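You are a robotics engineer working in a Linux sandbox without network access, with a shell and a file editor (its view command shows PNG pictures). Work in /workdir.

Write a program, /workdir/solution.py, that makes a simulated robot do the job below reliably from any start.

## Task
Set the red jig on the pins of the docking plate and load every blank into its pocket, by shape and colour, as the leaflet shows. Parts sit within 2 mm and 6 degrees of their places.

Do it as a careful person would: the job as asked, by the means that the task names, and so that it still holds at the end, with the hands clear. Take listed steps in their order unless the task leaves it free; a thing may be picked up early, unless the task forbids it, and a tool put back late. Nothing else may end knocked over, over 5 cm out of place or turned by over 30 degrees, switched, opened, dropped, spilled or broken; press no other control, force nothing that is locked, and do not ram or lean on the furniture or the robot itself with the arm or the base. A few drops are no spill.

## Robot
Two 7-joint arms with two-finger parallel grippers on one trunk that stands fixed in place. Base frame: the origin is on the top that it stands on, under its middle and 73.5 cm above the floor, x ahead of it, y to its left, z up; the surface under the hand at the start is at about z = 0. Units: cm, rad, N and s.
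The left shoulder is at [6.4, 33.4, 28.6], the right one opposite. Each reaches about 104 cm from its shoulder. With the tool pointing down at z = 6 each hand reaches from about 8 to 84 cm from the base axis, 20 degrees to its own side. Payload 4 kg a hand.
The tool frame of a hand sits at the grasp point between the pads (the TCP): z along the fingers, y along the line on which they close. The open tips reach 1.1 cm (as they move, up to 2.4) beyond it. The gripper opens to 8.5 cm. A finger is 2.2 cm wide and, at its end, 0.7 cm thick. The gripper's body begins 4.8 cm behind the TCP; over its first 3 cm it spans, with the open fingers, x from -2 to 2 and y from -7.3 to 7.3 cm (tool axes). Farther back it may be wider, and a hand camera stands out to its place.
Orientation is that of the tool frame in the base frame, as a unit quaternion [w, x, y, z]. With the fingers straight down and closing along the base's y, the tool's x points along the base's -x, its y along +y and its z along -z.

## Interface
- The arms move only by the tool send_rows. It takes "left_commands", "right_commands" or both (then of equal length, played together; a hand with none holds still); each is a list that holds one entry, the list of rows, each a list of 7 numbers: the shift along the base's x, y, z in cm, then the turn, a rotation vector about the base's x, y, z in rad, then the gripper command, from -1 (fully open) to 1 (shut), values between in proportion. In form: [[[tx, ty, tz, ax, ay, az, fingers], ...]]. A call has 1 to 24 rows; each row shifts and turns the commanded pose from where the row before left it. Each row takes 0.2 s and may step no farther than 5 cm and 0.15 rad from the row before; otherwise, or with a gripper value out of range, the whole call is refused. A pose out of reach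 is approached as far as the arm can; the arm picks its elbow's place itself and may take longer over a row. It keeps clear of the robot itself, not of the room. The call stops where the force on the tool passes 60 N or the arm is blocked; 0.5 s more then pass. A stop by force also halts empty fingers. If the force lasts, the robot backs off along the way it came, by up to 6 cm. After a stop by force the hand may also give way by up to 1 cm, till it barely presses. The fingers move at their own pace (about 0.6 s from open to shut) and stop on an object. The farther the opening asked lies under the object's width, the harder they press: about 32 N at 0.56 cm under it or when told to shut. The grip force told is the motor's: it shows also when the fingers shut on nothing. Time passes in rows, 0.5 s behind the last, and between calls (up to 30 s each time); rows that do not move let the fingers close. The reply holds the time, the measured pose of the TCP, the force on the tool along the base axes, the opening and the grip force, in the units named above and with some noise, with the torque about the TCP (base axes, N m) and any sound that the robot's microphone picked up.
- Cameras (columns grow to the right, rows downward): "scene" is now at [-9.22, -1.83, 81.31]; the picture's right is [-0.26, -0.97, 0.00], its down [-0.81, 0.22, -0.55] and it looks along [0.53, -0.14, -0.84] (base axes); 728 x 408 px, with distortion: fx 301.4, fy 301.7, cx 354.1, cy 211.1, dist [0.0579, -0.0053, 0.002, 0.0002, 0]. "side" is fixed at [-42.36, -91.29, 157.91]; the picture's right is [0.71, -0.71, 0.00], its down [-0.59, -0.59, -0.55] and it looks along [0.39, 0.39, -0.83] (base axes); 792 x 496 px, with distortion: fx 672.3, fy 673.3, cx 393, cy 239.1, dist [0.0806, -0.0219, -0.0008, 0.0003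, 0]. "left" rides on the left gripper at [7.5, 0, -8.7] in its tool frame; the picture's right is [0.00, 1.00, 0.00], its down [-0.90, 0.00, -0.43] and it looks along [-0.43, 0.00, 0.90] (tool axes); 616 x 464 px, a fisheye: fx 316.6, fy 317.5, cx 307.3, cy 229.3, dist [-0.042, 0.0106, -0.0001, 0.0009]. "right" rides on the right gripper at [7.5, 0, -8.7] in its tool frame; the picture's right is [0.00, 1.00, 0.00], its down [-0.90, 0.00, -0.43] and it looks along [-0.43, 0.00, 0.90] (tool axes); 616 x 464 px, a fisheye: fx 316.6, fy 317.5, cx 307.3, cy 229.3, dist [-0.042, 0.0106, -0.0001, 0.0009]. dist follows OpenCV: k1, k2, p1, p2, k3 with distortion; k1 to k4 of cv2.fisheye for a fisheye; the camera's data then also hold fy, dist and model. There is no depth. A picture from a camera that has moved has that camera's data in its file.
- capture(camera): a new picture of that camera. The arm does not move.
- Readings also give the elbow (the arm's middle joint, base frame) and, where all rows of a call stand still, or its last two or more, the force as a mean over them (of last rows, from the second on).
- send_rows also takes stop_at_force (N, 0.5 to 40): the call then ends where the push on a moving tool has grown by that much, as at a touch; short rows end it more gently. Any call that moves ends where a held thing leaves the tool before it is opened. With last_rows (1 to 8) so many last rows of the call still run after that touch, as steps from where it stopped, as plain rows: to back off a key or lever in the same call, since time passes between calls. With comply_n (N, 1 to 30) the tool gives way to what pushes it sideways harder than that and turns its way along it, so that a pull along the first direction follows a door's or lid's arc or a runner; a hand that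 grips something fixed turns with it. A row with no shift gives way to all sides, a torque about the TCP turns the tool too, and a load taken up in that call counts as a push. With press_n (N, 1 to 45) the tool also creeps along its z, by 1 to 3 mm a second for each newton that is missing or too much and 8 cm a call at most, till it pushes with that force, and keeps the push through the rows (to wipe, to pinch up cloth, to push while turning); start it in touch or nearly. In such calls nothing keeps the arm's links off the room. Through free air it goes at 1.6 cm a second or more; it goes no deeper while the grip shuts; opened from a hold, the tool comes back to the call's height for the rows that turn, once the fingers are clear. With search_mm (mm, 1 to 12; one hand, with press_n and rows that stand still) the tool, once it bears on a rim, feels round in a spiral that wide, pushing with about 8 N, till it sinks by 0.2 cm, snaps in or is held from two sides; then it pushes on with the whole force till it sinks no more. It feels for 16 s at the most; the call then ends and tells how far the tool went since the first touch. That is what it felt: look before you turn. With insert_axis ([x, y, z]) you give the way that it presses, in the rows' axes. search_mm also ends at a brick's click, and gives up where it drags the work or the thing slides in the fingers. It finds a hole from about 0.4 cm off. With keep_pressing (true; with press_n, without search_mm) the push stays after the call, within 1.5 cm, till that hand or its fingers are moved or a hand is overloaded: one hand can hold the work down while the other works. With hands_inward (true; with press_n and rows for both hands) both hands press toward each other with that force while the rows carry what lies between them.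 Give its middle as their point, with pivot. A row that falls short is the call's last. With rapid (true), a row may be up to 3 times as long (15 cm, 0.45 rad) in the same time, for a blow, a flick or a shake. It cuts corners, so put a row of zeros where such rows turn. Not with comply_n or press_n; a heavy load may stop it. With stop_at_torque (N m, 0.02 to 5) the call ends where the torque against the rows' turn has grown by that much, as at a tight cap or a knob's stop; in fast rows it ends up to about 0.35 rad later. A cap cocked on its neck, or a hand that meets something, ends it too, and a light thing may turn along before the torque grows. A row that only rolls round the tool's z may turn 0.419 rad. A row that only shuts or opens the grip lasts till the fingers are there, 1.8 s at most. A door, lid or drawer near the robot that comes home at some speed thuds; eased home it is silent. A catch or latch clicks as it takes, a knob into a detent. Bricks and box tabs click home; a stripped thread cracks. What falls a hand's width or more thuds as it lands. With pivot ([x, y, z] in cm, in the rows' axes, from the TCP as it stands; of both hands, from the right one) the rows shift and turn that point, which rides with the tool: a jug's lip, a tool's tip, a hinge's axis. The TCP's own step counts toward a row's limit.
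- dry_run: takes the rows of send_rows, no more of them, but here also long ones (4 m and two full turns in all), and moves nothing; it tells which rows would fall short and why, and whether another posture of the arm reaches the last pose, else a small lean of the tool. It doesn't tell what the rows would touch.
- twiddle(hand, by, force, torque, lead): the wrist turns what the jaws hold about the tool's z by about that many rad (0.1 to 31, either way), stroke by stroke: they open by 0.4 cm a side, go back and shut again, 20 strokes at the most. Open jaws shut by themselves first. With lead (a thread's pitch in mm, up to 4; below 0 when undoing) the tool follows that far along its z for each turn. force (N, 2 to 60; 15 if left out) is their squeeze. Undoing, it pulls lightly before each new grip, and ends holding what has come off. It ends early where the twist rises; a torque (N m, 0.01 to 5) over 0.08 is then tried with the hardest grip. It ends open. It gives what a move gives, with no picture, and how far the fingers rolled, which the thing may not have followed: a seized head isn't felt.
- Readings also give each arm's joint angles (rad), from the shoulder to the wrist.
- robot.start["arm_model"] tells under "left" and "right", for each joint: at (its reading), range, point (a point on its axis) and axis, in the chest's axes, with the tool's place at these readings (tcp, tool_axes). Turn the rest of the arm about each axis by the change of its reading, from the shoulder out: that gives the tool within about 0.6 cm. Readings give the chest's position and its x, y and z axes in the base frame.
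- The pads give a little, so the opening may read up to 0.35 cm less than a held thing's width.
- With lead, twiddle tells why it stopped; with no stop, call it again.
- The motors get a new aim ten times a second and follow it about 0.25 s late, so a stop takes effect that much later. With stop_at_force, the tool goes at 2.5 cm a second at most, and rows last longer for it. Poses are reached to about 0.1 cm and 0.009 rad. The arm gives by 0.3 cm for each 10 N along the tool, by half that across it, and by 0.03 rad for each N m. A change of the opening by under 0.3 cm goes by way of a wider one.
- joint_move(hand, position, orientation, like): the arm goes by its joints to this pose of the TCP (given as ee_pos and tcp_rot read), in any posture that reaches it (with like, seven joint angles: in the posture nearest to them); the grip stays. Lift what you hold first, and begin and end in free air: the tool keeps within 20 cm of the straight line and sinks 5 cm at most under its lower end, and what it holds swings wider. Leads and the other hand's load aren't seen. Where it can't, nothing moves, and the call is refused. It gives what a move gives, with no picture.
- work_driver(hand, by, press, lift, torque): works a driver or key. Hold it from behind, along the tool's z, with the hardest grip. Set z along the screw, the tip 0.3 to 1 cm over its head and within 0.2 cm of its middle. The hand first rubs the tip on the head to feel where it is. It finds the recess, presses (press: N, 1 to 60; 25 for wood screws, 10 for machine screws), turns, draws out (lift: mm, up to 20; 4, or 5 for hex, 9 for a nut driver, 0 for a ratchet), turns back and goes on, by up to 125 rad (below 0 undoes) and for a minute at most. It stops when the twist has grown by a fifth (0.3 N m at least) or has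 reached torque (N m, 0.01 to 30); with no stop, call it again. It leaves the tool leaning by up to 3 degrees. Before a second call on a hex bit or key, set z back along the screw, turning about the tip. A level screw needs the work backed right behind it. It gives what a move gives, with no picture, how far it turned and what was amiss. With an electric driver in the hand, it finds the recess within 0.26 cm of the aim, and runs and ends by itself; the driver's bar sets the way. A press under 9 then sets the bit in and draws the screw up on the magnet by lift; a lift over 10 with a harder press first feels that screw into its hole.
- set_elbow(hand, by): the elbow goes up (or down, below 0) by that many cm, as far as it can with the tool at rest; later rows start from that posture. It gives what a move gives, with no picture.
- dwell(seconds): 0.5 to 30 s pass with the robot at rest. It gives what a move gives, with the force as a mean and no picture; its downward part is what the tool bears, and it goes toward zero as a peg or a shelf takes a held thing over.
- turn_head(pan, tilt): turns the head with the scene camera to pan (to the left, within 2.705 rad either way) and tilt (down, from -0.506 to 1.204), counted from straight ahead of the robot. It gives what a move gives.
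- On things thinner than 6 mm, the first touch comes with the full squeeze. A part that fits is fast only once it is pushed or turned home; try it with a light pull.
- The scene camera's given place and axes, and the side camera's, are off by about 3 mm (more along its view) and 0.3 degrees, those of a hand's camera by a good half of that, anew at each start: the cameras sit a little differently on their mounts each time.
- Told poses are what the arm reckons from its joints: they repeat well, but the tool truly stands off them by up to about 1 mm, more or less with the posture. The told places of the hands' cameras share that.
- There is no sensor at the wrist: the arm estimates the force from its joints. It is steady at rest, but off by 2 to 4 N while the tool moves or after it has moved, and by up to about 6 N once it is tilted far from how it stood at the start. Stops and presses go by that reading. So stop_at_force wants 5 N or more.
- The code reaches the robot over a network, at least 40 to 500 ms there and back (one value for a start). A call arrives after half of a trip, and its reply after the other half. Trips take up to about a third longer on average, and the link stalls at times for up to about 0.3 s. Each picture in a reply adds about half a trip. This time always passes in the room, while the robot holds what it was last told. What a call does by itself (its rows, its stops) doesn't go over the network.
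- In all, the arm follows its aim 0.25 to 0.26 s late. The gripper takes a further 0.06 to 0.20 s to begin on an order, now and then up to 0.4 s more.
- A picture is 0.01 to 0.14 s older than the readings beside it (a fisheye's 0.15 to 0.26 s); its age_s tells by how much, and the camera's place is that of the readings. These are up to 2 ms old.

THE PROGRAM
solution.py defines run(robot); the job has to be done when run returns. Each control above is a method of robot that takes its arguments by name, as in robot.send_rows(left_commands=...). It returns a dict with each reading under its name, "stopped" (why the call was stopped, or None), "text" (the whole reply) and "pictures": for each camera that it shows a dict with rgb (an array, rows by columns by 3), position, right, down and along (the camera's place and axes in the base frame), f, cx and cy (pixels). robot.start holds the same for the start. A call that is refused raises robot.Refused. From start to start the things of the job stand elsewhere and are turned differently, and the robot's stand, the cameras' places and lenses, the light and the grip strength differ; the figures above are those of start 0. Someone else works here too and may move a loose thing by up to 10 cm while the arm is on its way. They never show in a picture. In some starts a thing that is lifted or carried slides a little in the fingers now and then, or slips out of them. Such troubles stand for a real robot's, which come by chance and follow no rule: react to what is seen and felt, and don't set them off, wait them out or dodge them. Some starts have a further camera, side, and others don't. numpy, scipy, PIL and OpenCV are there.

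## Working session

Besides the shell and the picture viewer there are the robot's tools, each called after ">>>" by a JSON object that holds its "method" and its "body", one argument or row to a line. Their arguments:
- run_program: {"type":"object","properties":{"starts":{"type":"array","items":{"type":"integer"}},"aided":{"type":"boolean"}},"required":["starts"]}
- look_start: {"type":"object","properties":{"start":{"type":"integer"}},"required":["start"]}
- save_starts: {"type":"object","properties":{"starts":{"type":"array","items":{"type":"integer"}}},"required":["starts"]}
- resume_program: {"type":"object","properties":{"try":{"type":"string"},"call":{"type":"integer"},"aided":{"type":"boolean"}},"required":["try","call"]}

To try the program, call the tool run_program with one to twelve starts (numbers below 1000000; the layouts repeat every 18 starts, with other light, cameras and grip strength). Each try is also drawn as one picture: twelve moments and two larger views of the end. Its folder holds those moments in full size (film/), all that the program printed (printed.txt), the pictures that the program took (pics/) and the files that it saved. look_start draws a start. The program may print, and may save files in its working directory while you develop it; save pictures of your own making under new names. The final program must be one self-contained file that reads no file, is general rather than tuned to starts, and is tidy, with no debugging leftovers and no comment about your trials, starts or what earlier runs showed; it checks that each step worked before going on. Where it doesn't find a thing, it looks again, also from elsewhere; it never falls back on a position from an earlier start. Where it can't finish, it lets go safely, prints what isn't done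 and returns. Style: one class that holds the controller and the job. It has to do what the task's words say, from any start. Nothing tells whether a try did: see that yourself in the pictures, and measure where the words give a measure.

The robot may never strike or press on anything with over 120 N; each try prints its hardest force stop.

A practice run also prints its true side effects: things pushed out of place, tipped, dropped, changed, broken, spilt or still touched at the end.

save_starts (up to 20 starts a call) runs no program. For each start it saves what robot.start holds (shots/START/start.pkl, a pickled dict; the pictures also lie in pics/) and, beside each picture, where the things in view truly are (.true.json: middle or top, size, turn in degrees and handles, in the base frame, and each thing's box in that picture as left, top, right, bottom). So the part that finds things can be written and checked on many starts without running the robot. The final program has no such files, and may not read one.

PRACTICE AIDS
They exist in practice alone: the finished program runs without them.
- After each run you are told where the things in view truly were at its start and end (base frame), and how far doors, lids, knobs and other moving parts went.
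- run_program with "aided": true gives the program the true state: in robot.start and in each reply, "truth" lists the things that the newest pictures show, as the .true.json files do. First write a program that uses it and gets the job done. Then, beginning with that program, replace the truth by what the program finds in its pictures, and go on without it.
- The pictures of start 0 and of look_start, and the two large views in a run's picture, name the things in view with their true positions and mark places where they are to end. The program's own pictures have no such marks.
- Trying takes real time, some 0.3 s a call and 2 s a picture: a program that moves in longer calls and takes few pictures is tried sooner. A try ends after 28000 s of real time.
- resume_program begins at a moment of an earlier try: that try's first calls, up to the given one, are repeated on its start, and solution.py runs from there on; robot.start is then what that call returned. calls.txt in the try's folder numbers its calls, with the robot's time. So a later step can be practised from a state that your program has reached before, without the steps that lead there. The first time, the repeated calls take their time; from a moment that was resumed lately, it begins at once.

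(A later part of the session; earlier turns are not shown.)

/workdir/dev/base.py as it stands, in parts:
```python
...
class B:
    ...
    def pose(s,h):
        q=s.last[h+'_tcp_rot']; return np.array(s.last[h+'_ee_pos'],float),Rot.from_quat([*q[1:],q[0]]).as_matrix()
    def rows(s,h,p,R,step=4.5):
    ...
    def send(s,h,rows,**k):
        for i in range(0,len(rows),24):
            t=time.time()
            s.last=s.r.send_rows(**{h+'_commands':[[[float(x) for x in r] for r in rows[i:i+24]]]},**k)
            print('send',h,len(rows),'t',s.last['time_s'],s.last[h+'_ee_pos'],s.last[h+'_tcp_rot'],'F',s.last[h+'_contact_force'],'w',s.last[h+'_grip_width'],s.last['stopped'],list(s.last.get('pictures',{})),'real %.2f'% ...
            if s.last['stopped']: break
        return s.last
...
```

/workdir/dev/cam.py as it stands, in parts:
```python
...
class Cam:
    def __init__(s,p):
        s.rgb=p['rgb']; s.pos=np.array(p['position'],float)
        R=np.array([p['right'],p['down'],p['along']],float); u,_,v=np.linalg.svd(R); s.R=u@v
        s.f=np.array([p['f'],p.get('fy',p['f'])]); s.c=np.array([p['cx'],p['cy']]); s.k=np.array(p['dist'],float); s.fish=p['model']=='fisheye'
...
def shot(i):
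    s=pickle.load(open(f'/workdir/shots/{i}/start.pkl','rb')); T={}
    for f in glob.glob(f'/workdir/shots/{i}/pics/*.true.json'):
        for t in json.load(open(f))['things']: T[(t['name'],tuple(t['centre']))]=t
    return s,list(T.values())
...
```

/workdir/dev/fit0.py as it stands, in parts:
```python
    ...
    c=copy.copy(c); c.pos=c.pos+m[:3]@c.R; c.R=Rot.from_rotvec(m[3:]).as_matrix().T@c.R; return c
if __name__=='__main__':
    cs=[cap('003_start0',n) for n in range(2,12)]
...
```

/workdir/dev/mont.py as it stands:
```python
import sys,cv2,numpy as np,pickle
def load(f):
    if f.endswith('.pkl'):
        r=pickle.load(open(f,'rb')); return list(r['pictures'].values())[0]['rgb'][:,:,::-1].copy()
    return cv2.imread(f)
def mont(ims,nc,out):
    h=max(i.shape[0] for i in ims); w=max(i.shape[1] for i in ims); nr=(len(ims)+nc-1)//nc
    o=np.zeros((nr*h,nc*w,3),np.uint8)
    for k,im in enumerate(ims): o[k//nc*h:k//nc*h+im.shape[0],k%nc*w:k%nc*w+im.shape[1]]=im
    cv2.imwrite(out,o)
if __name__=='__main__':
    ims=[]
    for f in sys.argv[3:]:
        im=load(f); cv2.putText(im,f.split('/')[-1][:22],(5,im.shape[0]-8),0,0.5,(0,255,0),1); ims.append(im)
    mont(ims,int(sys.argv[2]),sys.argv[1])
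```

View /workdir/dev/s1.png

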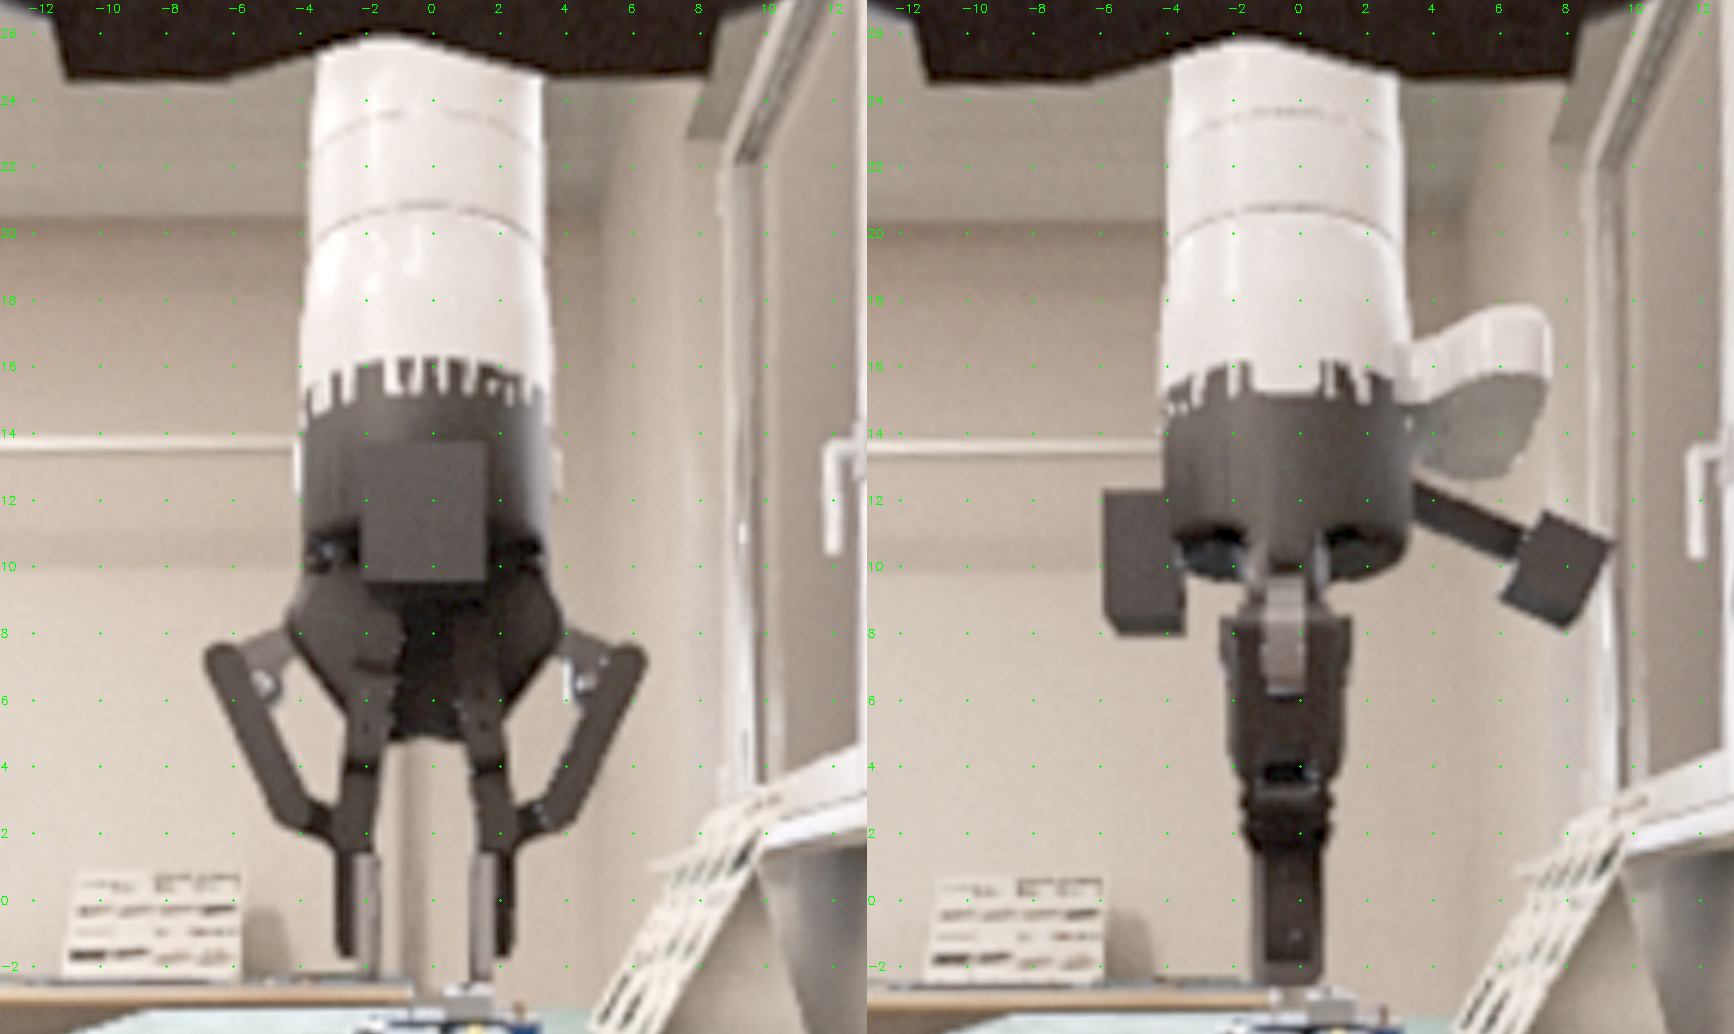

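```bash
cd /workdir; mkdir -p src; cat > src/a_model.py <<'E'
"""Set the red jig on the docking plate's pins and load the blanks as the leaflet shows.

Lengths are in cm and angles in rad, in the base frame. A thing's pose is
(x, y, z, yaw, roll, pitch, grow): the middle of its top face, its turn and lean, and how much
larger than it is its outline looks. A hand's pose is (x, y, z, yaw, tilt): the point between
the fingertips, the way its camera faces, and its lean about the line on which the fingers close.
"""
from itertools import product
from types import SimpleNamespace

import cv2
import numpy as np
from scipy.spatial.transform import Rotation

PI = np.pi


def regular(corners, radius):
    angles = np.arange(corners) * 2 * PI / corners
    return radius * np.column_stack([np.cos(angles), np.sin(angles)])


def rectangle(half_x, half_y):
    return np.array([(-half_x, -half_y), (half_x, -half_y), (half_x, half_y), (-half_x, half_y)])


# The blanks: outline, how often it repeats in a full turn, and the grips as (turn, width, cost).
SHAPES = {
    "name": (np.array([(-1.9, -1.3), (1.9, -1.3), (1.9, 0.4), (1.0, 1.3), (-1.9, 1.3)]), 1,
             [(0, 2.6, 0), (PI, 2.6, 0), (PI / 2, 3.8, 1.5), (-PI / 2, 3.8, 1.5)]),
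    "hexagon": (regular(6, 1.6), 6, [(k * PI / 3, 2.77, 0) for k in range(6)]),
    "round": (regular(24, 1.405), 24, [(k * PI / 12, 2.8, 0) for k in range(24)]),
    "shield": (np.array([(-1.8, -1.3), (0.1, -1.3), (1.1, -0.8), (1.8, 0), (1.1, 0.8), (0.1, 1.3),
                         (-1.8, 1.3)]), 1,
               [(0, 2.6, 0), (PI, 2.6, 0), (PI / 2, 3.6, 8), (-PI / 2, 3.6, 8)]),
}
KINDS = {"white": "name", "blue": "hexagon", "yellow": "hexagon", "gold": "round", "black": "round",
         "beech": "shield"}
BLANK_HEIGHT = 1.4

# The leaflet's steps 3 to 6: (colour, x, y, turn) in the jig, with FRONT at the lower right.
POCKETS = [
    ("white", -8.7, 8.2, 0), ("white", -2.9, 8.2, 0), ("white", 2.9, 8.2, PI), ("white", 8.7, 8.2, PI),
    ("blue", -8.7, 3.6, 0), ("yellow", -2.9, 3.6, 0), ("yellow", 2.9, 3.6, 0), ("blue", 8.7, 3.6, 0),
    ("gold", -8.7, -3.6, 0), ("black", -2.9, -3.6, 0), ("gold", 2.9, -3.6, 0), ("black", 8.7, -3.6, 0),
    ("beech", -8.78, -8.2, PI), ("beech", -2.82, -8.2, 0), ("beech", 2.98, -8.2, 0),
]
POCKET_DEPTH, POCKET_RIM = 0.6, 0.165
JIG, JIG_HEIGHT = rectangle(12.2, 10.5), 1.0
HANDLE, HANDLE_HEIGHT = rectangle(4.0, 0.9), 2.4
PLATE, PLATE_HEIGHT = rectangle(14.0, 12.0), 0.8
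PIN_SPACING, PIN_HEIGHT = 11.0, 1.5
BENCH_FRONT, BENCH_BACK, BENCH_SIDE = 47.0, 39.5, 62.0  # free bench top, from the plate's middle
SHEET_HALF_WIDTH, SHEET_LENGTH, SHEET_SLOPE, SHEET_FOOT = 21.0, 29.7, PI / 3, 0.8
SHEET_PICTURES = [(-5, 19.3), (5, 18.8), (15, 18.9), (-15, 6.0), (-5, 5.9), (5, 7.1), (15, 6.5)]

TIP, WRIST, FULL_OPENING = 2.37, 31.0, 8.5  # fingertips beyond the TCP, wrist behind it
E
cat > src/b_geom.py <<'E'


# ---------------------------------------------------------------- geometry

def wrap(angle, period=2 * PI):
    return (angle + period / 2) % period - period / 2


def pose_of(x, y, z, yaw):
    return np.array([x, y, z, yaw, 0.0, 0.0, 0.0])


def axes_of(pose):
    return Rotation.from_euler("ZXY", pose[3:6]).as_matrix()


def placed(points, pose):
    """Points of a thing (rows of x, y and perhaps z) in the base frame."""
    points = np.atleast_2d(np.asarray(points, float))
    return points @ axes_of(pose)[:, :points.shape[1]].T + pose[:3]


def seen_from(pose, points):
    """Base frame points in the level frame of a thing."""
    cos, sin = np.cos(pose[3]), np.sin(pose[3])
    return (np.asarray(points)[..., :3] - pose[:3]) @ np.array([[cos, -sin, 0], [sin, cos, 0], [0, 0, 1]])


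def outline(polygon, step, z=0.0, grow=0.0):
    """Points along a polygon's sides, as rows of x, y, z and the outward normal's x, y, z."""
    rows = []
    for start, end in zip(polygon, np.roll(polygon, -1, axis=0)):
        length = np.linalg.norm(end - start)
        along = (end - start) / length
        normal = np.array([along[1], -along[0]])
        count = max(1, round(length / step))
        for share in (np.arange(count) + 0.5) / count:
            rows.append([*(start + share * length * along + grow * normal), z, *normal, 0.0])
    return np.array(rows)


def prism(polygon, top, bottom):
    return np.array([(x, y, z) for x, y in polygon for z in (top, bottom)])


def polygon_gap(polygon, points):
    """How far points lie outside a convex polygon; below zero inside."""
    sides = np.roll(polygon, -1, axis=0) - polygon
    normals = sides[:, ::-1] * [1, -1] / np.linalg.norm(sides, axis=1, keepdims=True)
    return (points[..., :2] @ normals.T - (polygon * normals).sum(axis=1)).max(axis=-1)


def blank_edges(polygon, step=0.2):
    return np.vstack([outline(polygon, step), outline(polygon, 1.5 * step, -BLANK_HEIGHT)])


def jig_edges(step):
    """The borders of the jig's red face, with normals that point into the red."""
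    parts = [outline(JIG, step) * [1, 1, 1, -1, -1, 1]]
    for colour, x, y, turn in POCKETS:
        rim = outline(SHAPES[KINDS[colour]][0], 0.1, grow=POCKET_RIM)
        rim = rim[np.linspace(0, len(rim), round(11 / step), endpoint=False).astype(int)]
        parts.append(rim * np.cos(turn) + [x, y, 0, 0, 0, 0])
    return np.vstack(parts)


def sheet_points(across, up):
    """Points on the leaflet's face, from the table under the middle of its foot."""
    across, up = np.broadcast_arrays(across, up)
    return np.stack([across, up * np.cos(SHEET_SLOPE), SHEET_FOOT + up * np.sin(SHEET_SLOPE)], axis=-1)


def tool_frames(poses):
    """The TCP and the tool's axes (columns) for hand poses."""
    poses = np.asarray(poses, float)
    axes = Rotation.from_euler("ZY", poses[..., 3:5]).as_matrix() * [-1, 1, -1]
    return poses[..., :3] - TIP * axes[..., 2], axes


def finger_sections(opening):
    """Cross-sections of one finger and its links in the tool frame, from the tip back."""
    tip = TIP - 0.027 * max(opening - 1.5, 0) ** 2 + 0.03
    inner = opening / 2
    sections = [(tip, 1.1, inner, inner + 0.75), (tip - 0.65, 1.1, inner, inner + 0.75),
                (tip - 0.7, 1.1, inner, inner + 1.4), (tip - 3.9, 1.1, inner, inner + 1.45),
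                (tip - 4.6, 1.4, inner, inner + 3.1), (-4.8, 2.0, 0.0, max(5.8, inner + 3.1)),
                (-7.3, 2.0, 0.0, 7.0)]
    return np.array([[(x, y, z) for x in (-half, 0, half) for y in (near, far)]
                     for z, half, near, far in sections])


def hand_points(opening):
    """Points on the skin of the fingers, the hand, its cameras and the wrist, in the tool frame."""
    sections = finger_sections(opening)
    finger = np.vstack([sections, (sections[2:-1] + sections[3:]) / 2]).reshape(-1, 3)
    body = [(x, y, -z) for x, y in regular(8, 4.0) for z in (9, 12, 16, 21, 26, 31)]
    for xs, half_width, zs in (((6.2, 8.0, 9.7), 1.6, (8, 11.5)), ((-5.9,), 1.7, (8, 12)),
                               ((4.5, 7.6), 4.4, (14, 16.5))):
        body += [(x, y, -z) for x in xs for y in (-half_width, 0, half_width) for z in zs]
    return np.vstack([finger, finger * [1, -1, 1], body])
E
cat > src/c_vision.py <<'E'


# ---------------------------------------------------------------- pictures

def make_view(picture):
    left, _, right = np.linalg.svd(np.array([picture["right"], picture["down"], picture["along"]]))
    rgb = np.asarray(picture["rgb"], np.float32)
    view = SimpleNamespace(
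        rgb=rgb, place=np.array(picture["position"], float), axes=left @ right,
        focus=np.array([picture["f"], picture.get("fy", picture["f"])]),
        centre=np.array([picture["cx"], picture["cy"]]), dist=picture.get("dist", np.zeros(5)),
        fisheye=picture.get("model") == "fisheye", free=np.zeros(rgb.shape[:2], np.uint8))
    view.free[3:-3, 3:-3] = 1
    if view.fisheye:
        rows, columns = np.indices(view.free.shape)
        view.free[np.hypot(columns - view.centre[0], rows - view.centre[1]) > 0.99 * view.focus[0]] = 0
    return view


def changed(view, **fields):
    return SimpleNamespace(**{**vars(view), **fields})


def remounted(view, mount):
    """The view of a camera that is shifted and turned a little on its mount."""
    return changed(view, place=view.place + mount[:3] @ view.axes,
                   axes=Rotation.from_rotvec(mount[3:]).as_matrix().T @ view.axes)


def project(view, points):
    local = (np.asarray(points) - view.place) @ view.axes.T
    k = view.dist
    if view.fisheye:
        radius = np.hypot(local[..., 0], local[..., 1]) + 1e-9
        angle = np.arctan2(radius, local[..., 2])
        bent = angle * np.polyval([k[3], k[2], k[1], k[0], 1], np.minimum(angle, 1.5) ** 2)
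        return local[..., :2] * (bent / radius)[..., None] * view.focus + view.centre
    depth = np.maximum(local[..., 2], 1e-3)
    x, y = local[..., 0] / depth, local[..., 1] / depth
    square = x * x + y * y
    bend = np.polyval([k[4], k[1], k[0], 1], np.minimum(square, 4))
    return np.stack([x * bend + 2 * k[2] * x * y + k[3] * (square + 2 * x * x),
                     y * bend + 2 * k[3] * x * y + k[2] * (square + 2 * y * y)], -1) * view.focus + view.centre


def sample(image, pixels, how=cv2.INTER_LINEAR):
    grid = np.clip(pixels, -9, 9999).astype(np.float32)
    values = cv2.remap(image, grid.reshape(grid.shape[0], -1, 2), None, how)
    return values.reshape(grid.shape[:-1] + image.shape[2:])


def in_sight(view, points):
    return sample(view.free, project(view, points), cv2.INTER_NEAREST) > 0


def without(view, bodies, margin=2):
    """The view with what convex bodies hide masked out."""
    hidden = np.zeros_like(view.free)
    for body in bodies:
        hull = cv2.convexHull(np.clip(project(view, body), -2000, 2000).round().astype(np.int32))
        cv2.fillConvexPoly(hidden, hull, 1)
    hidden = cv2.dilate(hidden, np.ones((2 * margin + 1, 2 * margin + 1), np.uint8))
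    return changed(view, free=view.free * (1 - hidden))


def level_grid(centre, half, step):
    count = int(np.ceil(half / step))
    x, y = np.meshgrid(*2 * [np.arange(-count, count + 1) * step])
    return np.stack([x, y, 0 * x], axis=-1) + centre[:3]


def redness(rgb):
    return (rgb[..., 0] - np.maximum(rgb[..., 1], rgb[..., 2])) / (rgb[..., 0] + 20)


def edge_maps(view, grid, bins):
    """How sharp an edge crosses each point of a level grid (0 to 1), for each way it may face."""
    pixels = project(view, grid)
    free = sample(view.free, pixels, cv2.INTER_NEAREST)
    patch = cv2.GaussianBlur(sample(view.rgb, pixels), (0, 0), 0.7)
    dy, dx = np.gradient(patch, axis=(0, 1))
    xx, xy, yy = (dx * dx).sum(axis=2), (dx * dy).sum(axis=2), (dy * dy).sum(axis=2)
    maps = np.empty((bins,) + free.shape, np.float32)
    for index in range(bins):
        cos, sin = float(np.cos(index * PI / bins)), float(np.sin(index * PI / bins))
        square = np.maximum(cos * cos * xx + 2 * cos * sin * xy + sin * sin * yy, 0)
        across, along = np.sqrt(square), np.sqrt(np.maximum(xx + yy - square, 0))
        shift = np.array([round(3 * sin), round(3 * cos)])
        beside = np.minimum(np.roll(across, shift, (0, 1)), np.roll(across, -shift, (0, 1)))
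        sharp = np.maximum(across - 0.7 * beside - 1.2 * along, 0)
        maps[index] = free * sharp / (sharp + 5)
    return maps


def facing_edges(view, edges, pose):
    """Points and normals of a thing's edges in the base frame, and which of them the camera sees."""
    normals = edges[:, 3:] @ axes_of(pose).T
    points = placed(edges[:, :3], pose) + pose[6] * normals * (edges[:, 2:3] >= 0)
    towards = view.place - points
    facing = (towards * normals).sum(axis=1) / np.linalg.norm(towards, axis=1)
    return points, normals, (edges[:, 2] >= 0) | (facing > 0.12)


def search_edges(view, maps, centre, step, edges, yaws, reach):
    """The pose near a centre at which a thing's edges lie best on the edge maps, and its score."""
    bins, middle = len(maps), maps.shape[1] // 2
    span = np.broadcast_to(np.round(np.asarray(reach) / step).astype(int), 2)
    windows = np.lib.stride_tricks.sliding_window_view(maps, 2 * span[::-1] + 1, axis=(1, 2))
    best = (-1.0, None)
    for yaw in yaws:
        points, normals, seen = facing_edges(view, edges, pose_of(*centre[:3], yaw))
        rays = points[seen] - view.place
        flat = view.place + rays * (centre[2] - view.place[2]) / rays[:, 2:]
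        cells = np.round((flat - centre[:3])[:, :2] / step).astype(int) + middle - span
        cells = np.clip(cells, 0, np.array(windows.shape[2:0:-1]) - 1)
        ways = np.round(np.arctan2(normals[seen, 1], normals[seen, 0]) * bins / PI).astype(int) % bins
        scores = windows[ways, cells[:, 1], cells[:, 0]].mean(axis=0)
        row, column = np.unravel_index(scores.argmax(), scores.shape)
        if scores[row, column] > best[0]:
            x, y = centre[:2] + (np.array([column, row]) - span) * step
            best = (float(scores[row, column]), pose_of(x, y, centre[2], yaw))
    return best


def edge_offsets(view, pixels, normals, reach, into_red):
    """How far along its normal the nearest clear edge lies from each pixel, and its weight."""
    steps = np.arange(-reach - 1, reach + 1.01, 0.25)
    line = pixels[:, None] + steps[:, None] * normals[:, None]
    beside = normals[:, None, ::-1] * [-1, 1]
    profile = sum(sample(view.rgb, line + side * beside, cv2.INTER_CUBIC) for side in (-1, 0, 1)) / 3
    slope = (profile[:, 6:] - profile[:, :-6]) / 1.5
    slope = slope[..., 0] - slope[..., 1] if into_red else np.linalg.norm(slope, axis=2)
    steps = steps[4:-4]
    before, here, after = slope[:, :-2], slope[:, 1:-1], slope[:, 2:]
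    peaks = np.where((here >= before) & (here > after), here, 0)
    chosen = np.arange(len(pixels)), (peaks / (1 + (steps / reach) ** 2)).argmax(axis=1)
    bend = np.minimum(before[chosen] - 2 * here[chosen] + after[chosen], -1e-6)
    offsets = steps[chosen[1]] + 0.25 * np.clip((before[chosen] - after[chosen]) / (2 * bend), -0.5, 0.5)
    strength = np.maximum(peaks[chosen] - 2, 0)
    return offsets, strength / (strength + 6)


def fit_edges(views, edges, pose, freedom, reaches, into_red=False, mount_freedom=0.0):
    """Refine a pose, and the camera's mount, till the thing's edges lie on those in the views.

    The freedoms are the expected errors of the first guess. The result holds the pose, the mount's
    correction, and the count and the share of the visible edge points that were met.
    """
    spread = np.concatenate([freedom, np.broadcast_to(mount_freedom, 6)])
    loose = np.flatnonzero(spread)
    first = np.concatenate([pose, np.zeros(6)])
    state = first.copy()

    def pixels_at(view, values, slide=0.0):
        points, normals, _ = facing_edges(view, edges, values[:7])
        return project(remounted(view, values[7:]), points + slide * np.cross([0, 0, 1], normals))

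    for reach in reaches:
        slopes, offsets, weights = [], [], []
        for view in views:
            pixels = pixels_at(view, state)
            normals = (pixels_at(view, state, 0.01) - pixels)[:, ::-1] * [-1, 1]
            normals /= np.linalg.norm(normals, axis=1, keepdims=True) + 1e-12
            seen = facing_edges(view, edges, state[:7])[2] & (sample(view.free, pixels, cv2.INTER_NEAREST) > 0)
            if seen.any():
                found = edge_offsets(view, pixels[seen], normals[seen], reach, into_red)
                offsets.append(found[0])
                weights.append(found[1])
                moved = [pixels_at(view, state + 1e-4 * np.eye(13)[index]) for index in loose]
                slopes.append(((np.array(moved) - pixels) * normals).sum(axis=2).T[seen] / 1e-4)
        if not slopes:
            return SimpleNamespace(pose=first[:7], mount=first[7:], count=0, share=0.0)
        slopes, offsets, weights = np.vstack(slopes), np.concatenate(offsets), np.concatenate(weights)
        change, prior = np.zeros(len(loose)), spread[loose] ** -2.0
        for _ in range(6):
            robust = weights / (1 + ((offsets - slopes @ change) / max(0.7, reach / 2)) ** 2) ** 2
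            change = np.linalg.solve(slopes.T @ (slopes * robust[:, None]) + np.diag(prior),
                                     slopes.T @ (robust * offsets) + prior * (first - state)[loose])
        state[loose] += change
    met = (np.abs(offsets - slopes @ change) < 0.9) & (weights > 0.25)
    return SimpleNamespace(pose=state[:7], mount=state[7:], count=int(met.sum()), share=float(met.mean()))


def spot_plate(view, centre, reach):
    """The docking plate's rough pose within reach of a centre, and how well it matches."""
    centre = np.array([*centre[:2], PLATE_HEIGHT])
    maps = edge_maps(view, level_grid(centre, reach + 19, 0.3), 12)
    maps = np.array([cv2.dilate(layer, np.ones((2, 2), np.uint8)) for layer in maps])
    return search_edges(view, maps, centre, 0.3, outline(PLATE, 1.0), np.radians(np.arange(-134, -45, 2)), reach)


def spot_jig(view, centre, reach):
    """The jig's rough pose within reach of a centre, and how well it matches."""
    step = float(np.clip(np.linalg.norm(view.place - centre[:3]) / view.focus[0], 0.2, 0.3))
    maps = edge_maps(view, level_grid(centre, reach + 17, step), 12)
    maps = np.array([cv2.dilate(layer, np.ones((2, 2), np.uint8)) for layer in maps])
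    return search_edges(view, maps, centre, step, jig_edges(0.8), np.radians(np.arange(0, 360, 2)), reach)


def spot_leaflet(view, plate):
    """The leaflet's pose behind the plate, by its red pictures and white margins, and the match."""
    red = [(x + dx, y + dy) for x, y in SHEET_PICTURES for dx in (-2.8, 0, 2.8) for dy in (-2, 0, 2)]
    white = [(x, y) for x in (-20, -10, 0, 10, 20) for y in (1, 3, 6, 9, 12, 16, 19, 22)]
    white += [(x, y) for x in (-15, -5, 5, 15) for y in (0.8, 14.2)]
    around = [(x, -1.2) for x in range(-20, 21, 4)] + [(x, y) for x in (-22.2, 22.2) for y in (1, 4, 7)]
    points = sheet_points(*np.array(red + white + around, float).T)
    tint = np.minimum(redness(view.rgb) - np.median(redness(view.rgb)), 0.25) / 0.25
    light = view.rgb.min(axis=2) / 255
    best = (-1.0, placed([(0, 22)], plate)[0].tolist()[:2] + [plate[3]])
    for half, step, turns in ((24, 1.0, np.arange(-20, 21, 4)), (1.5, 0.25, np.arange(-3, 3.1, 0.5))):
        x, y, yaw = best[1]
        shifts = level_grid(np.array([x, y, 0]), half, step).reshape(-1, 1, 3)
        for turn in yaw + np.radians(turns):
            pixels = project(view, placed(points, pose_of(0, 0, 0, turn)) + shifts)
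            tints, lights = sample(tint, pixels), sample(light, pixels)
            sheet = slice(len(red), len(red) + len(white))
            scores = (tints[:, :len(red)].mean(axis=1) - np.abs(tints[:, sheet]).mean(axis=1)
                      + lights[:, sheet].mean(axis=1) - lights[:, sheet.stop:].mean(axis=1))
            if scores.max() > best[0]:
                best = (float(scores.max()), [*shifts[scores.argmax(), 0, :2], turn])
    return best[0], pose_of(*best[1][:2], 0, best[1][2])
E
cat > dev/lib.py <<'E'
import sys,pickle,glob,json,time
sys.path.insert(0,'/workdir/dev')
from mont import mont
from cam import shot
_src=''.join(open(f).read() for f in sorted(glob.glob('/workdir/src/[a-y]_*.py')))
exec(compile(_src,'core','exec'))
np.set_printoptions(precision=2,suppress=True,linewidth=200)
def draw(im,view,pts,col,k=1):
    for u in project(view,pts):
        if np.all(np.abs(u)<5000): cv2.circle(im,tuple(((u+.5)*k).astype(int).tolist()),1 if k>1 else 0,col,-1)
def bgr(view,k=1):
    return cv2.resize(np.clip(view.rgb,0,255).astype(np.uint8)[:,:,::-1].copy(),None,fx=k,fy=k,interpolation=cv2.INTER_CUBIC)
E
cat > dev/t1.py <<'E'
from lib import *
import os
ims=[]
for i in sorted(int(d) for d in os.listdir('shots')):
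    s,T=shot(i); v=make_view(s['pictures']['scene']); t=time.time()
    sc,p=spot_plate(v,[38,0],35); t1=time.time()
    f=fit_edges([v],outline(PLATE,.5),p,[1,1,0,.1,0,0,0],(3,2,2))
    sl,L=spot_leaflet(v,f.pose); t2=time.time()
    j=[t for t in T if 'jig' in t['name']][0]
    sj,J=spot_jig(v,np.array([j['centre'][0]+3,j['centre'][1]-4,1.]),9); t3=time.time()
    print(i,'plate %.2f'%sc,f.pose[:2],'%.1f'%np.degrees(f.pose[3]),'%.2f'%f.share,'leaf %.2f'%sl,L[:2],'%.1f'%np.degrees(L[3]),'jig %.2f'%sj,J[:2]-j['centre'][:2],'%.0f'%np.degrees(wrap(J[3]-np.radians(j['yaw']))),'t %.1f %.1f %.1f'%(t1-t,t2-t1,t3-t2))
    im=bgr(v); draw(im,v,placed(outline(PLATE,.5)[:,:3],f.pose),(0,255,0)); o=outline(rectangle(21,14.85),.5); draw(im,v,placed(sheet_points(o[:,0],o[:,1]+14.85),L),(255,0,0)); ims.append(im[:260,150:560])
mont(ims[:16],4,'dev/s1.png')
E
python3 dev/t1.py
```

```text
0 plate 0.87 [ 36.61 -12.99] -89.7 0.97 leaf 0.98 [ 49.11 -10.86] -92.2 jig 0.81 [0.6 1.4] 0 t 0.1 0.2 0.1
1 plate 0.90 [36.18  6.09] -90.0 0.98 leaf 1.14 [54.93  5.35] -92.0 jig 0.78 [0.6 0.5] 1 t 0.1 0.2 0.1
2 plate 0.88 [35.65  5.9 ] -89.9 0.96 leaf 1.14 [53.9  11.94] -91.9 jig 0.74 [ 0.  -0.1] 0 t 0.1 0.2 0.1
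3 plate 0.84 [36.89  5.74] -89.8 1.00 leaf 1.08 [58.14  4.58] -91.8 jig 0.70 [ 0.9 -0.1] 0 t 0.1 0.2 0.1
4 plate 0.84 [35.83 11.37] -89.6 0.96 leaf 0.77 [55.58 14.27] -89.6 jig 0.72 [0.  0.5] 1 t 0.1 0.2 0.1
5 plate 0.91 [36.56  6.14] -89.9 0.98 leaf 1.12 [53.56 11.66] -91.4 jig 0.82 [0.76 0.77] 0 t 0.1 0.2 0.1
6 plate 0.86 [35.7   5.93] -90.0 0.96 leaf 1.08 [49.95 -0.31] -89.5 jig 0.61 [ 0.  -0.1] 1 t 0.1 0.2 0.1
7 plate 0.83 [36.03  6.07] -90.0 0.99 leaf 0.91 [56.03  8.83] -89.0 jig 0.58 [0.6 0.5] -1 t 0.1 0.2 0.1
8 plate 0.87 [35.96 11.15] -89.9 0.96 leaf 1.07 [55.96  7.69] -89.4 jig 0.71 [0.  0.2] 0 t 0.1 0.2 0.1
9 plate 0.88 [ 27.05 -24.06] -89.8 0.96 leaf 1.19 [ 46.05 -15.23] -96.3 jig 0.82 [1.18 0.15] 0 t 0.1 0.2 0.1
10 plate 0.81 [36.37  6.4 ] -89.8 1.00 leaf 1.14 [55.37  4.72] -88.8 jig 0.50 [0.6 0.8] -1 t 0.1 0.2 0.1
11 plate 0.80 [31.58 10.5 ] -90.2 0.98 leaf 1.09 [48.83 12.68] -94.2 jig 0.64 [ 0.9 -0.4] 0 t 0.1 0.2 0.1
12 plate 0.86 [30.6  11.12] -90.2 0.97 leaf 1.22 [47.35 19.78] -93.2 jig 0.64 [0.3 0.5] -1 t 0.1 0.2 0.1
13 plate 0.81 [35.42  5.82] -89.9 0.99 leaf 1.06 [53.67  5.59] -90.9 jig 0.52 [-0.3 -0.1] -1 t 0.1 0.2 0.1
14 plate 0.84 [35.68  6.44] -89.7 0.97 leaf 1.04 [53.68  5.82] -89.7 jig 0.49 [-0.3  0.5] 0 t 0.1 0.2 0.1
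15 plate 0.88 [ 36.13 -14.37] -89.9 0.97 leaf 1.10 [ 54.88 -12.07] -84.9 jig 0.75 [ 0.3 -0.4] 1 t 0.1 0.2 0.1
16 plate 0.81 [36.66  6.79] -89.7 0.97 leaf 1.19 [57.16  5.64] -89.7 jig 0.64 [1.2 1.1] 1 t 0.1 0.2 0.1
17 plate 0.85 [36.31  5.67] -90.0 0.97 leaf 1.14 [55.31 11.92] -95.5 jig 0.78 [ 0.47 -0.35] 1 t 0.1 0.2 0.1
18 plate 0.84 [ 35.66 -13.43] -90.2 0.97 leaf 1.12 [ 47.91 -12.02] -92.2 jig 0.76 [0.04 0.58] 0 t 0.1 0.2 0.1
19 plate 0.83 [36.33  6.19] -89.8 0.99 leaf 1.10 [55.08  6.01] -92.3 jig 0.67 [0.6 0.2] 1 t 0.1 0.2 0.1
27 plate 0.76 [ 26.15 -23.73] -90.0 0.94 leaf 1.21 [ 44.9  -14.71] -97.0 jig 0.78 [0.29 0.33] 0 t 0.1 0.2 0.1
34 plate 0.81 [36.26  6.34] -89.9 0.99 leaf 0.89 [56.51  5.14] -88.9 jig 0.63 [0.6 0.8] 1 t 0.1 0.2 0.1
1000 plate 0.81 [36.24  6.3 ] -90.0 0.97 leaf 0.87 [54.49  4.55] -86.5 jig 0.73 [0.3 0.2] -1 t 0.1 0.2 0.1
5003 plate 0.86 [36.68  6.16] -89.6 0.90 leaf 0.88 [56.18 12.8 ] -95.1 jig 0.73 [1.2 0.5] 1 t 0.1 0.2 0.1
77777 plate 0.82 [35.5   5.73] -90.0 0.98 leaf 1.11 [54.25 12.49] -96.5 jig 0.71 [-0.3  0.2] -1 t 0.1 0.2 0.1
123456 plate 0.76 [31.06 10.91] -89.9 0.99 leaf 0.98 [47.81 19.94] -93.9 jig 0.56 [0.6 0.2] -1 t 0.1 0.2 0.1
200016 plate 0.83 [ 36.46 -14.17] -89.6 0.98 leaf 1.08 [ 48.71 -12.78] -90.6 jig 0.78 [0.33 0.01] 0 t 0.1 0.2 0.1
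999999 plate 0.88 [ 25.55 -24.11] -90.1 0.94 leaf 0.91 [ 44.05 -15.66] -97.1 jig 0.75 [-0.12 -0.32] 0 t 0.1 0.2 0.1
```

View /workdir/dev/s1.png

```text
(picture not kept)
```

```bash
cd /workdir; ls src dev; cat > src/d_blanks.py <<'E'


def blank_spots(view, height):
    """Places on a level at which edges close round something of a blank's size, best first."""
    above = view.place[2] - height
    step = float(np.clip(1.3 * above / view.focus[0], 0.12, 0.25))
    grid = level_grid(np.array([*view.place[:2], height]), min(1.7 * above + 3, 90), step)
    seen = np.argwhere(in_sight(view, grid[::8, ::8])) * 8
    if not len(seen):
        return []
    grid = grid[seen[:, 0].min():seen[:, 0].max() + 1, seen[:, 1].min():seen[:, 1].max() + 1]
    maps, votes = edge_maps(view, grid, 8), []
    size = int(np.ceil(2.3 / step))
    for index in range(16):
        way = np.array([np.cos(index * PI / 8), np.sin(index * PI / 8)])
        kernel = np.zeros((2 * size + 1, 2 * size + 1), np.uint8)
        for radius, aside in product(np.arange(1.2, 2.05, step / 2), np.arange(-0.4, 0.41, step / 2)):
            column, row = np.round((radius * way + aside * way[::-1] * [-1, 1]) / step).astype(int) + size
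            kernel[row, column] = 1
        votes.append(cv2.dilate(maps[index % 8], kernel))
    votes = cv2.GaussianBlur(np.mean(votes, axis=0), (0, 0), 0.25 / step)
    peaks = (votes == cv2.dilate(votes, np.ones((2 * size + 1, 2 * size + 1), np.uint8))) & (votes > 0.25)
    return list(grid[peaks][np.argsort(-votes[peaks])])


def blank_colours(view, polygon, pose):
    """What a blank's top, its whole body and the ground round it look like."""
    inside = np.vstack([outline(polygon, 0.3)[:, :2] * share for share in (0.2, 0.5, 0.8)])
    points, _, seen = facing_edges(view, outline(polygon, 0.2, -0.6, -0.05), pose)
    top = sample(view.rgb, project(view, placed(inside, pose)))
    body = np.vstack([top, sample(view.rgb, project(view, np.vstack([points[seen], pose[:3]])))])
    ring = pose[:3] + np.column_stack([regular(32, 3.0), np.full(32, -0.8)])
    ground = sample(view.rgb, project(view, ring[in_sight(view, ring) | (np.arange(32) == 0)]))
    return top, body, ground


def colour_doubts(top, body, ground):
    """For each kind of blank, how much the colours speak against it (0 to 1)."""
    def doubt(value, sure, never):
        return float(np.clip((value - sure) / (never - sure), 0, 1))

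    ground = np.median(ground, axis=0)
    cast = np.clip((ground + 15) / (ground.mean() + 15), 0.85, 1.15)
    top, body = (top + 15) / cast, (body + 15) / cast
    warmth = np.log(body[:, :2].mean(axis=1) / body[:, 2])
    warm, cold = np.percentile(warmth, 85), -np.percentile(warmth, 15)
    light = np.log(np.median(top.mean(axis=1)) / (ground.mean() + 15))
    dark = np.log(np.percentile(body.mean(axis=1), 8) / (ground.mean() + 15))
    middle = np.median(top, axis=0)
    red = doubt(np.log(middle[0] / middle[1]), 0.45, 0.7)
    return {
        "white": max(doubt(abs(np.median(warmth)), 0.12, 0.3), doubt(light, 0.05, -0.3), red),
        "blue": doubt(cold, 0.3, 0.1),
        "yellow": max(doubt(warm, 0.4, 0.12), red),
        "gold": max(doubt(warm, 0.4, 0.12), red),
        "black": max(doubt(max(warm, cold), 0.2, 0.4), doubt(dark, -0.5, -0.1), red),
        "beech": max(doubt(warm, 0.2, 0.05), doubt(np.median(warmth), 0.55, 0.85), doubt(light, -0.2, -0.7), red),
    }


def identify_blank(view, spot, reach=0.7):
    """The blank that best explains the picture at a spot: its kind, pose and score."""
    distance = np.linalg.norm(view.place - spot)
    pixel = distance ** 1.5 / (view.place[2] - spot[2]) ** 0.5 / view.focus[0]
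    step = float(np.clip(pixel, 0.05, 0.2))
    maps = edge_maps(view, level_grid(spot, reach + 5, step), 18)
    matches = {}
    for shape, (polygon, repeats, _) in SHAPES.items():
        yaws = np.arange(0, 2 * PI / repeats - 1e-6, min(PI / 30, 2 * PI / repeats))
        score, pose = search_edges(view, maps, spot, step, blank_edges(polygon), yaws, reach)
        matches[shape] = score, pose, colour_doubts(*blank_colours(view, polygon, pose))
    scores = {kind: matches[shape][0] - 0.4 * matches[shape][2][kind] for kind, shape in KINDS.items()}
    kind = max(scores, key=scores.get)
    return SimpleNamespace(kind=kind, pose=matches[KINDS[kind]][1], score=scores[kind], scores=scores,
                           pixel=pixel, matches=matches)


def gripper_masked(view, tcp, axes, opening):
    sections = finger_sections(opening)
    parts = [np.vstack(pair) * [1, side, 1] for pair in zip(sections[:-1], sections[1:]) for side in (1, -1)]
    return without(view, [tcp + part @ axes.T for part in parts], 7)
E
cat > dev/t2.py <<'E'
from lib import *
import os
def hview(p,r,h):
    q=r[h+'_tcp_rot']; R=Rotation.from_quat([*q[1:],q[0]]).as_matrix()
    return gripper_masked(make_view(p),np.array(r[h+'_ee_pos']),R,r[h+'_grip_width'])
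def evaluate(v,T,tag,out,ims,zmax=.8):
    B=[t for t in T if 'blank' in t['name'] and t['centre'][2]<zmax]; t0=time.time()
    spots=blank_spots(v,1.4); found=set()
    for s in spots[:40]:
        if np.hypot(*(s-v.place)[:2])>1.6*(v.place[2]-1.4): continue
        b=identify_blank(v,s); d=[np.hypot(*(b.pose[:2]-t['centre'][:2])) for t in B]; k=int(np.argmin(d))
        if d[k]<1.8:
            found.add(k); kind=B[k]['name'].split()[0]
            e=np.degrees(wrap(b.pose[3]-np.radians(B[k]['yaw']),2*PI/SHAPES[KINDS[kind]][1]))
            out.append((tag,kind,b.kind,b.score,b.pixel,d[k],e,b.scores,b.matches[KINDS[kind]][2][kind]))
            bad=kind!=b.kind or b.score<.35 or (abs(e)>15)
        else:
            out.append((tag,None,b.kind,b.score,b.pixel,0,0,b.scores,0)); bad=b.score>.35
        if bad:
            u=project(v,b.pose[:3]).astype(int); im=cv2.copyMakeBorder(bgr(v),40,40,40,40,0)[u[1]+10:u[1]+70,u[0]+10:u[0]+70]
            if im.shape[:2]==(60,60):
                im=cv2.resize(im,None,fx=2.5,fy=2.5,interpolation=cv2.INTER_CUBIC); cv2.putText(im,f'{tag} {out[-1][1]}',(0,10),0,.4,(0,255,0),1); cv2.putText(im,f'{b.kind} {b.score:.2f} {b.pixel:.2f} {out[-1][6]:.0f}',(0,145),0,.4,(0,255,0),1); ims.append(im)
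    for k,t in enumerate(B):
        c=np.array([*t['centre'][:2],1.4])
        if k not in found and in_sight(v,c+np.c_[regular(8,2.2),np.zeros(8)]).all() and np.hypot(*(c-v.place)[:2])<1.5*(v.place[2]-1.4): print('missed',tag,t['name'],t['centre'])
    return time.time()-t0
def report(out):
    for kind in KINDS:
        o=[x for x in out if x[1]==kind]
        if o: print(kind,len(o),'wrong',sum(x[2]!=kind for x in o),'score pct',np.percentile([x[7][kind] for x in o],[0,5,50]),'doubt',np.percentile([x[8] for x in o],[90,97,100]),'pos',np.percentile([x[5] for x in o],[50,95,100]),'yaw>15',sum(abs(x[6])>15 for x in o))
    f=np.sort([x[3] for x in out if x[1] is None])[::-1]; print('false',len(f),f[:25])
if __name__=='__main__':
    out=[];ims=[];tt=[]
    for i in sorted(int(d) for d in os.listdir('shots')):
        s,T=shot(i)
        for h in ('right','left'): tt.append(evaluate(hview(s['pictures'][h],s,h),T,f'{i}{h[0]}',out,ims))
    report(out); print(np.mean(tt),len(ims)); mont(ims[:96],12,'dev/s1.png')
E
python3 dev/t2.py
```

```text
dev:
base.py
cam.py
fit0.py
lib.py
mont.py
s1.png
s2.png
s3.png
sheet.py
t1.py

src:
a_model.py
b_geom.py
c_vision.py
missed 8l blue hexagon blank [51.1, 3.4, 0.7]
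missed 18l white name blank [59.8, -39.4, 0.7]
missed 18l blue hexagon blank [44.8, -50.8, 0.7]
missed 34l blue hexagon blank [50.5, -2.9, 0.7]
missed 200016l white name blank [59.8, -39.4, 0.7]
white 145 wrong 0 score pct [0.53 0.68 0.8 ] doubt [0. 0. 0.] pos [0.28 0.61 0.84] yaw>15 0
blue 98 wrong 0 score pct [0.36 0.55 0.67] doubt [0. 0. 0.] pos [0.26 0.59 1.78] yaw>15 0
yellow 42 wrong 23 score pct [0.36 0.42 0.77] doubt [0.   0.45 0.84] pos [0.23 0.43 0.53] yaw>15 10
gold 54 wrong 0 score pct [0.34 0.61 0.77] doubt [0. 0. 0.] pos [0.29 0.5  0.68] yaw>15 0
black 39 wrong 0 score pct [0.35 0.47 0.73] doubt [0. 0. 0.] pos [0.31 0.56 0.79] yaw>15 0
beech 106 wrong 1 score pct [0.49 0.68 0.79] doubt [0.   0.   0.18] pos [0.28 0.52 0.68] yaw>15 2
false 1604 [0.84 0.84 0.82 0.8  0.8  0.79 0.78 0.78 0.77 0.77 0.77 0.77 0.76 0.75 0.75 0.75 0.75 0.74 0.74 0.74 0.73 0.73 0.73 0.73 0.73]
0.9150447377136776 999
numpy/_core/_methods.py:134: RuntimeWarning: overflow encountered in reduce
  ret = umr_sum(arr, axis, dtype, out, keepdims, where=where)
```

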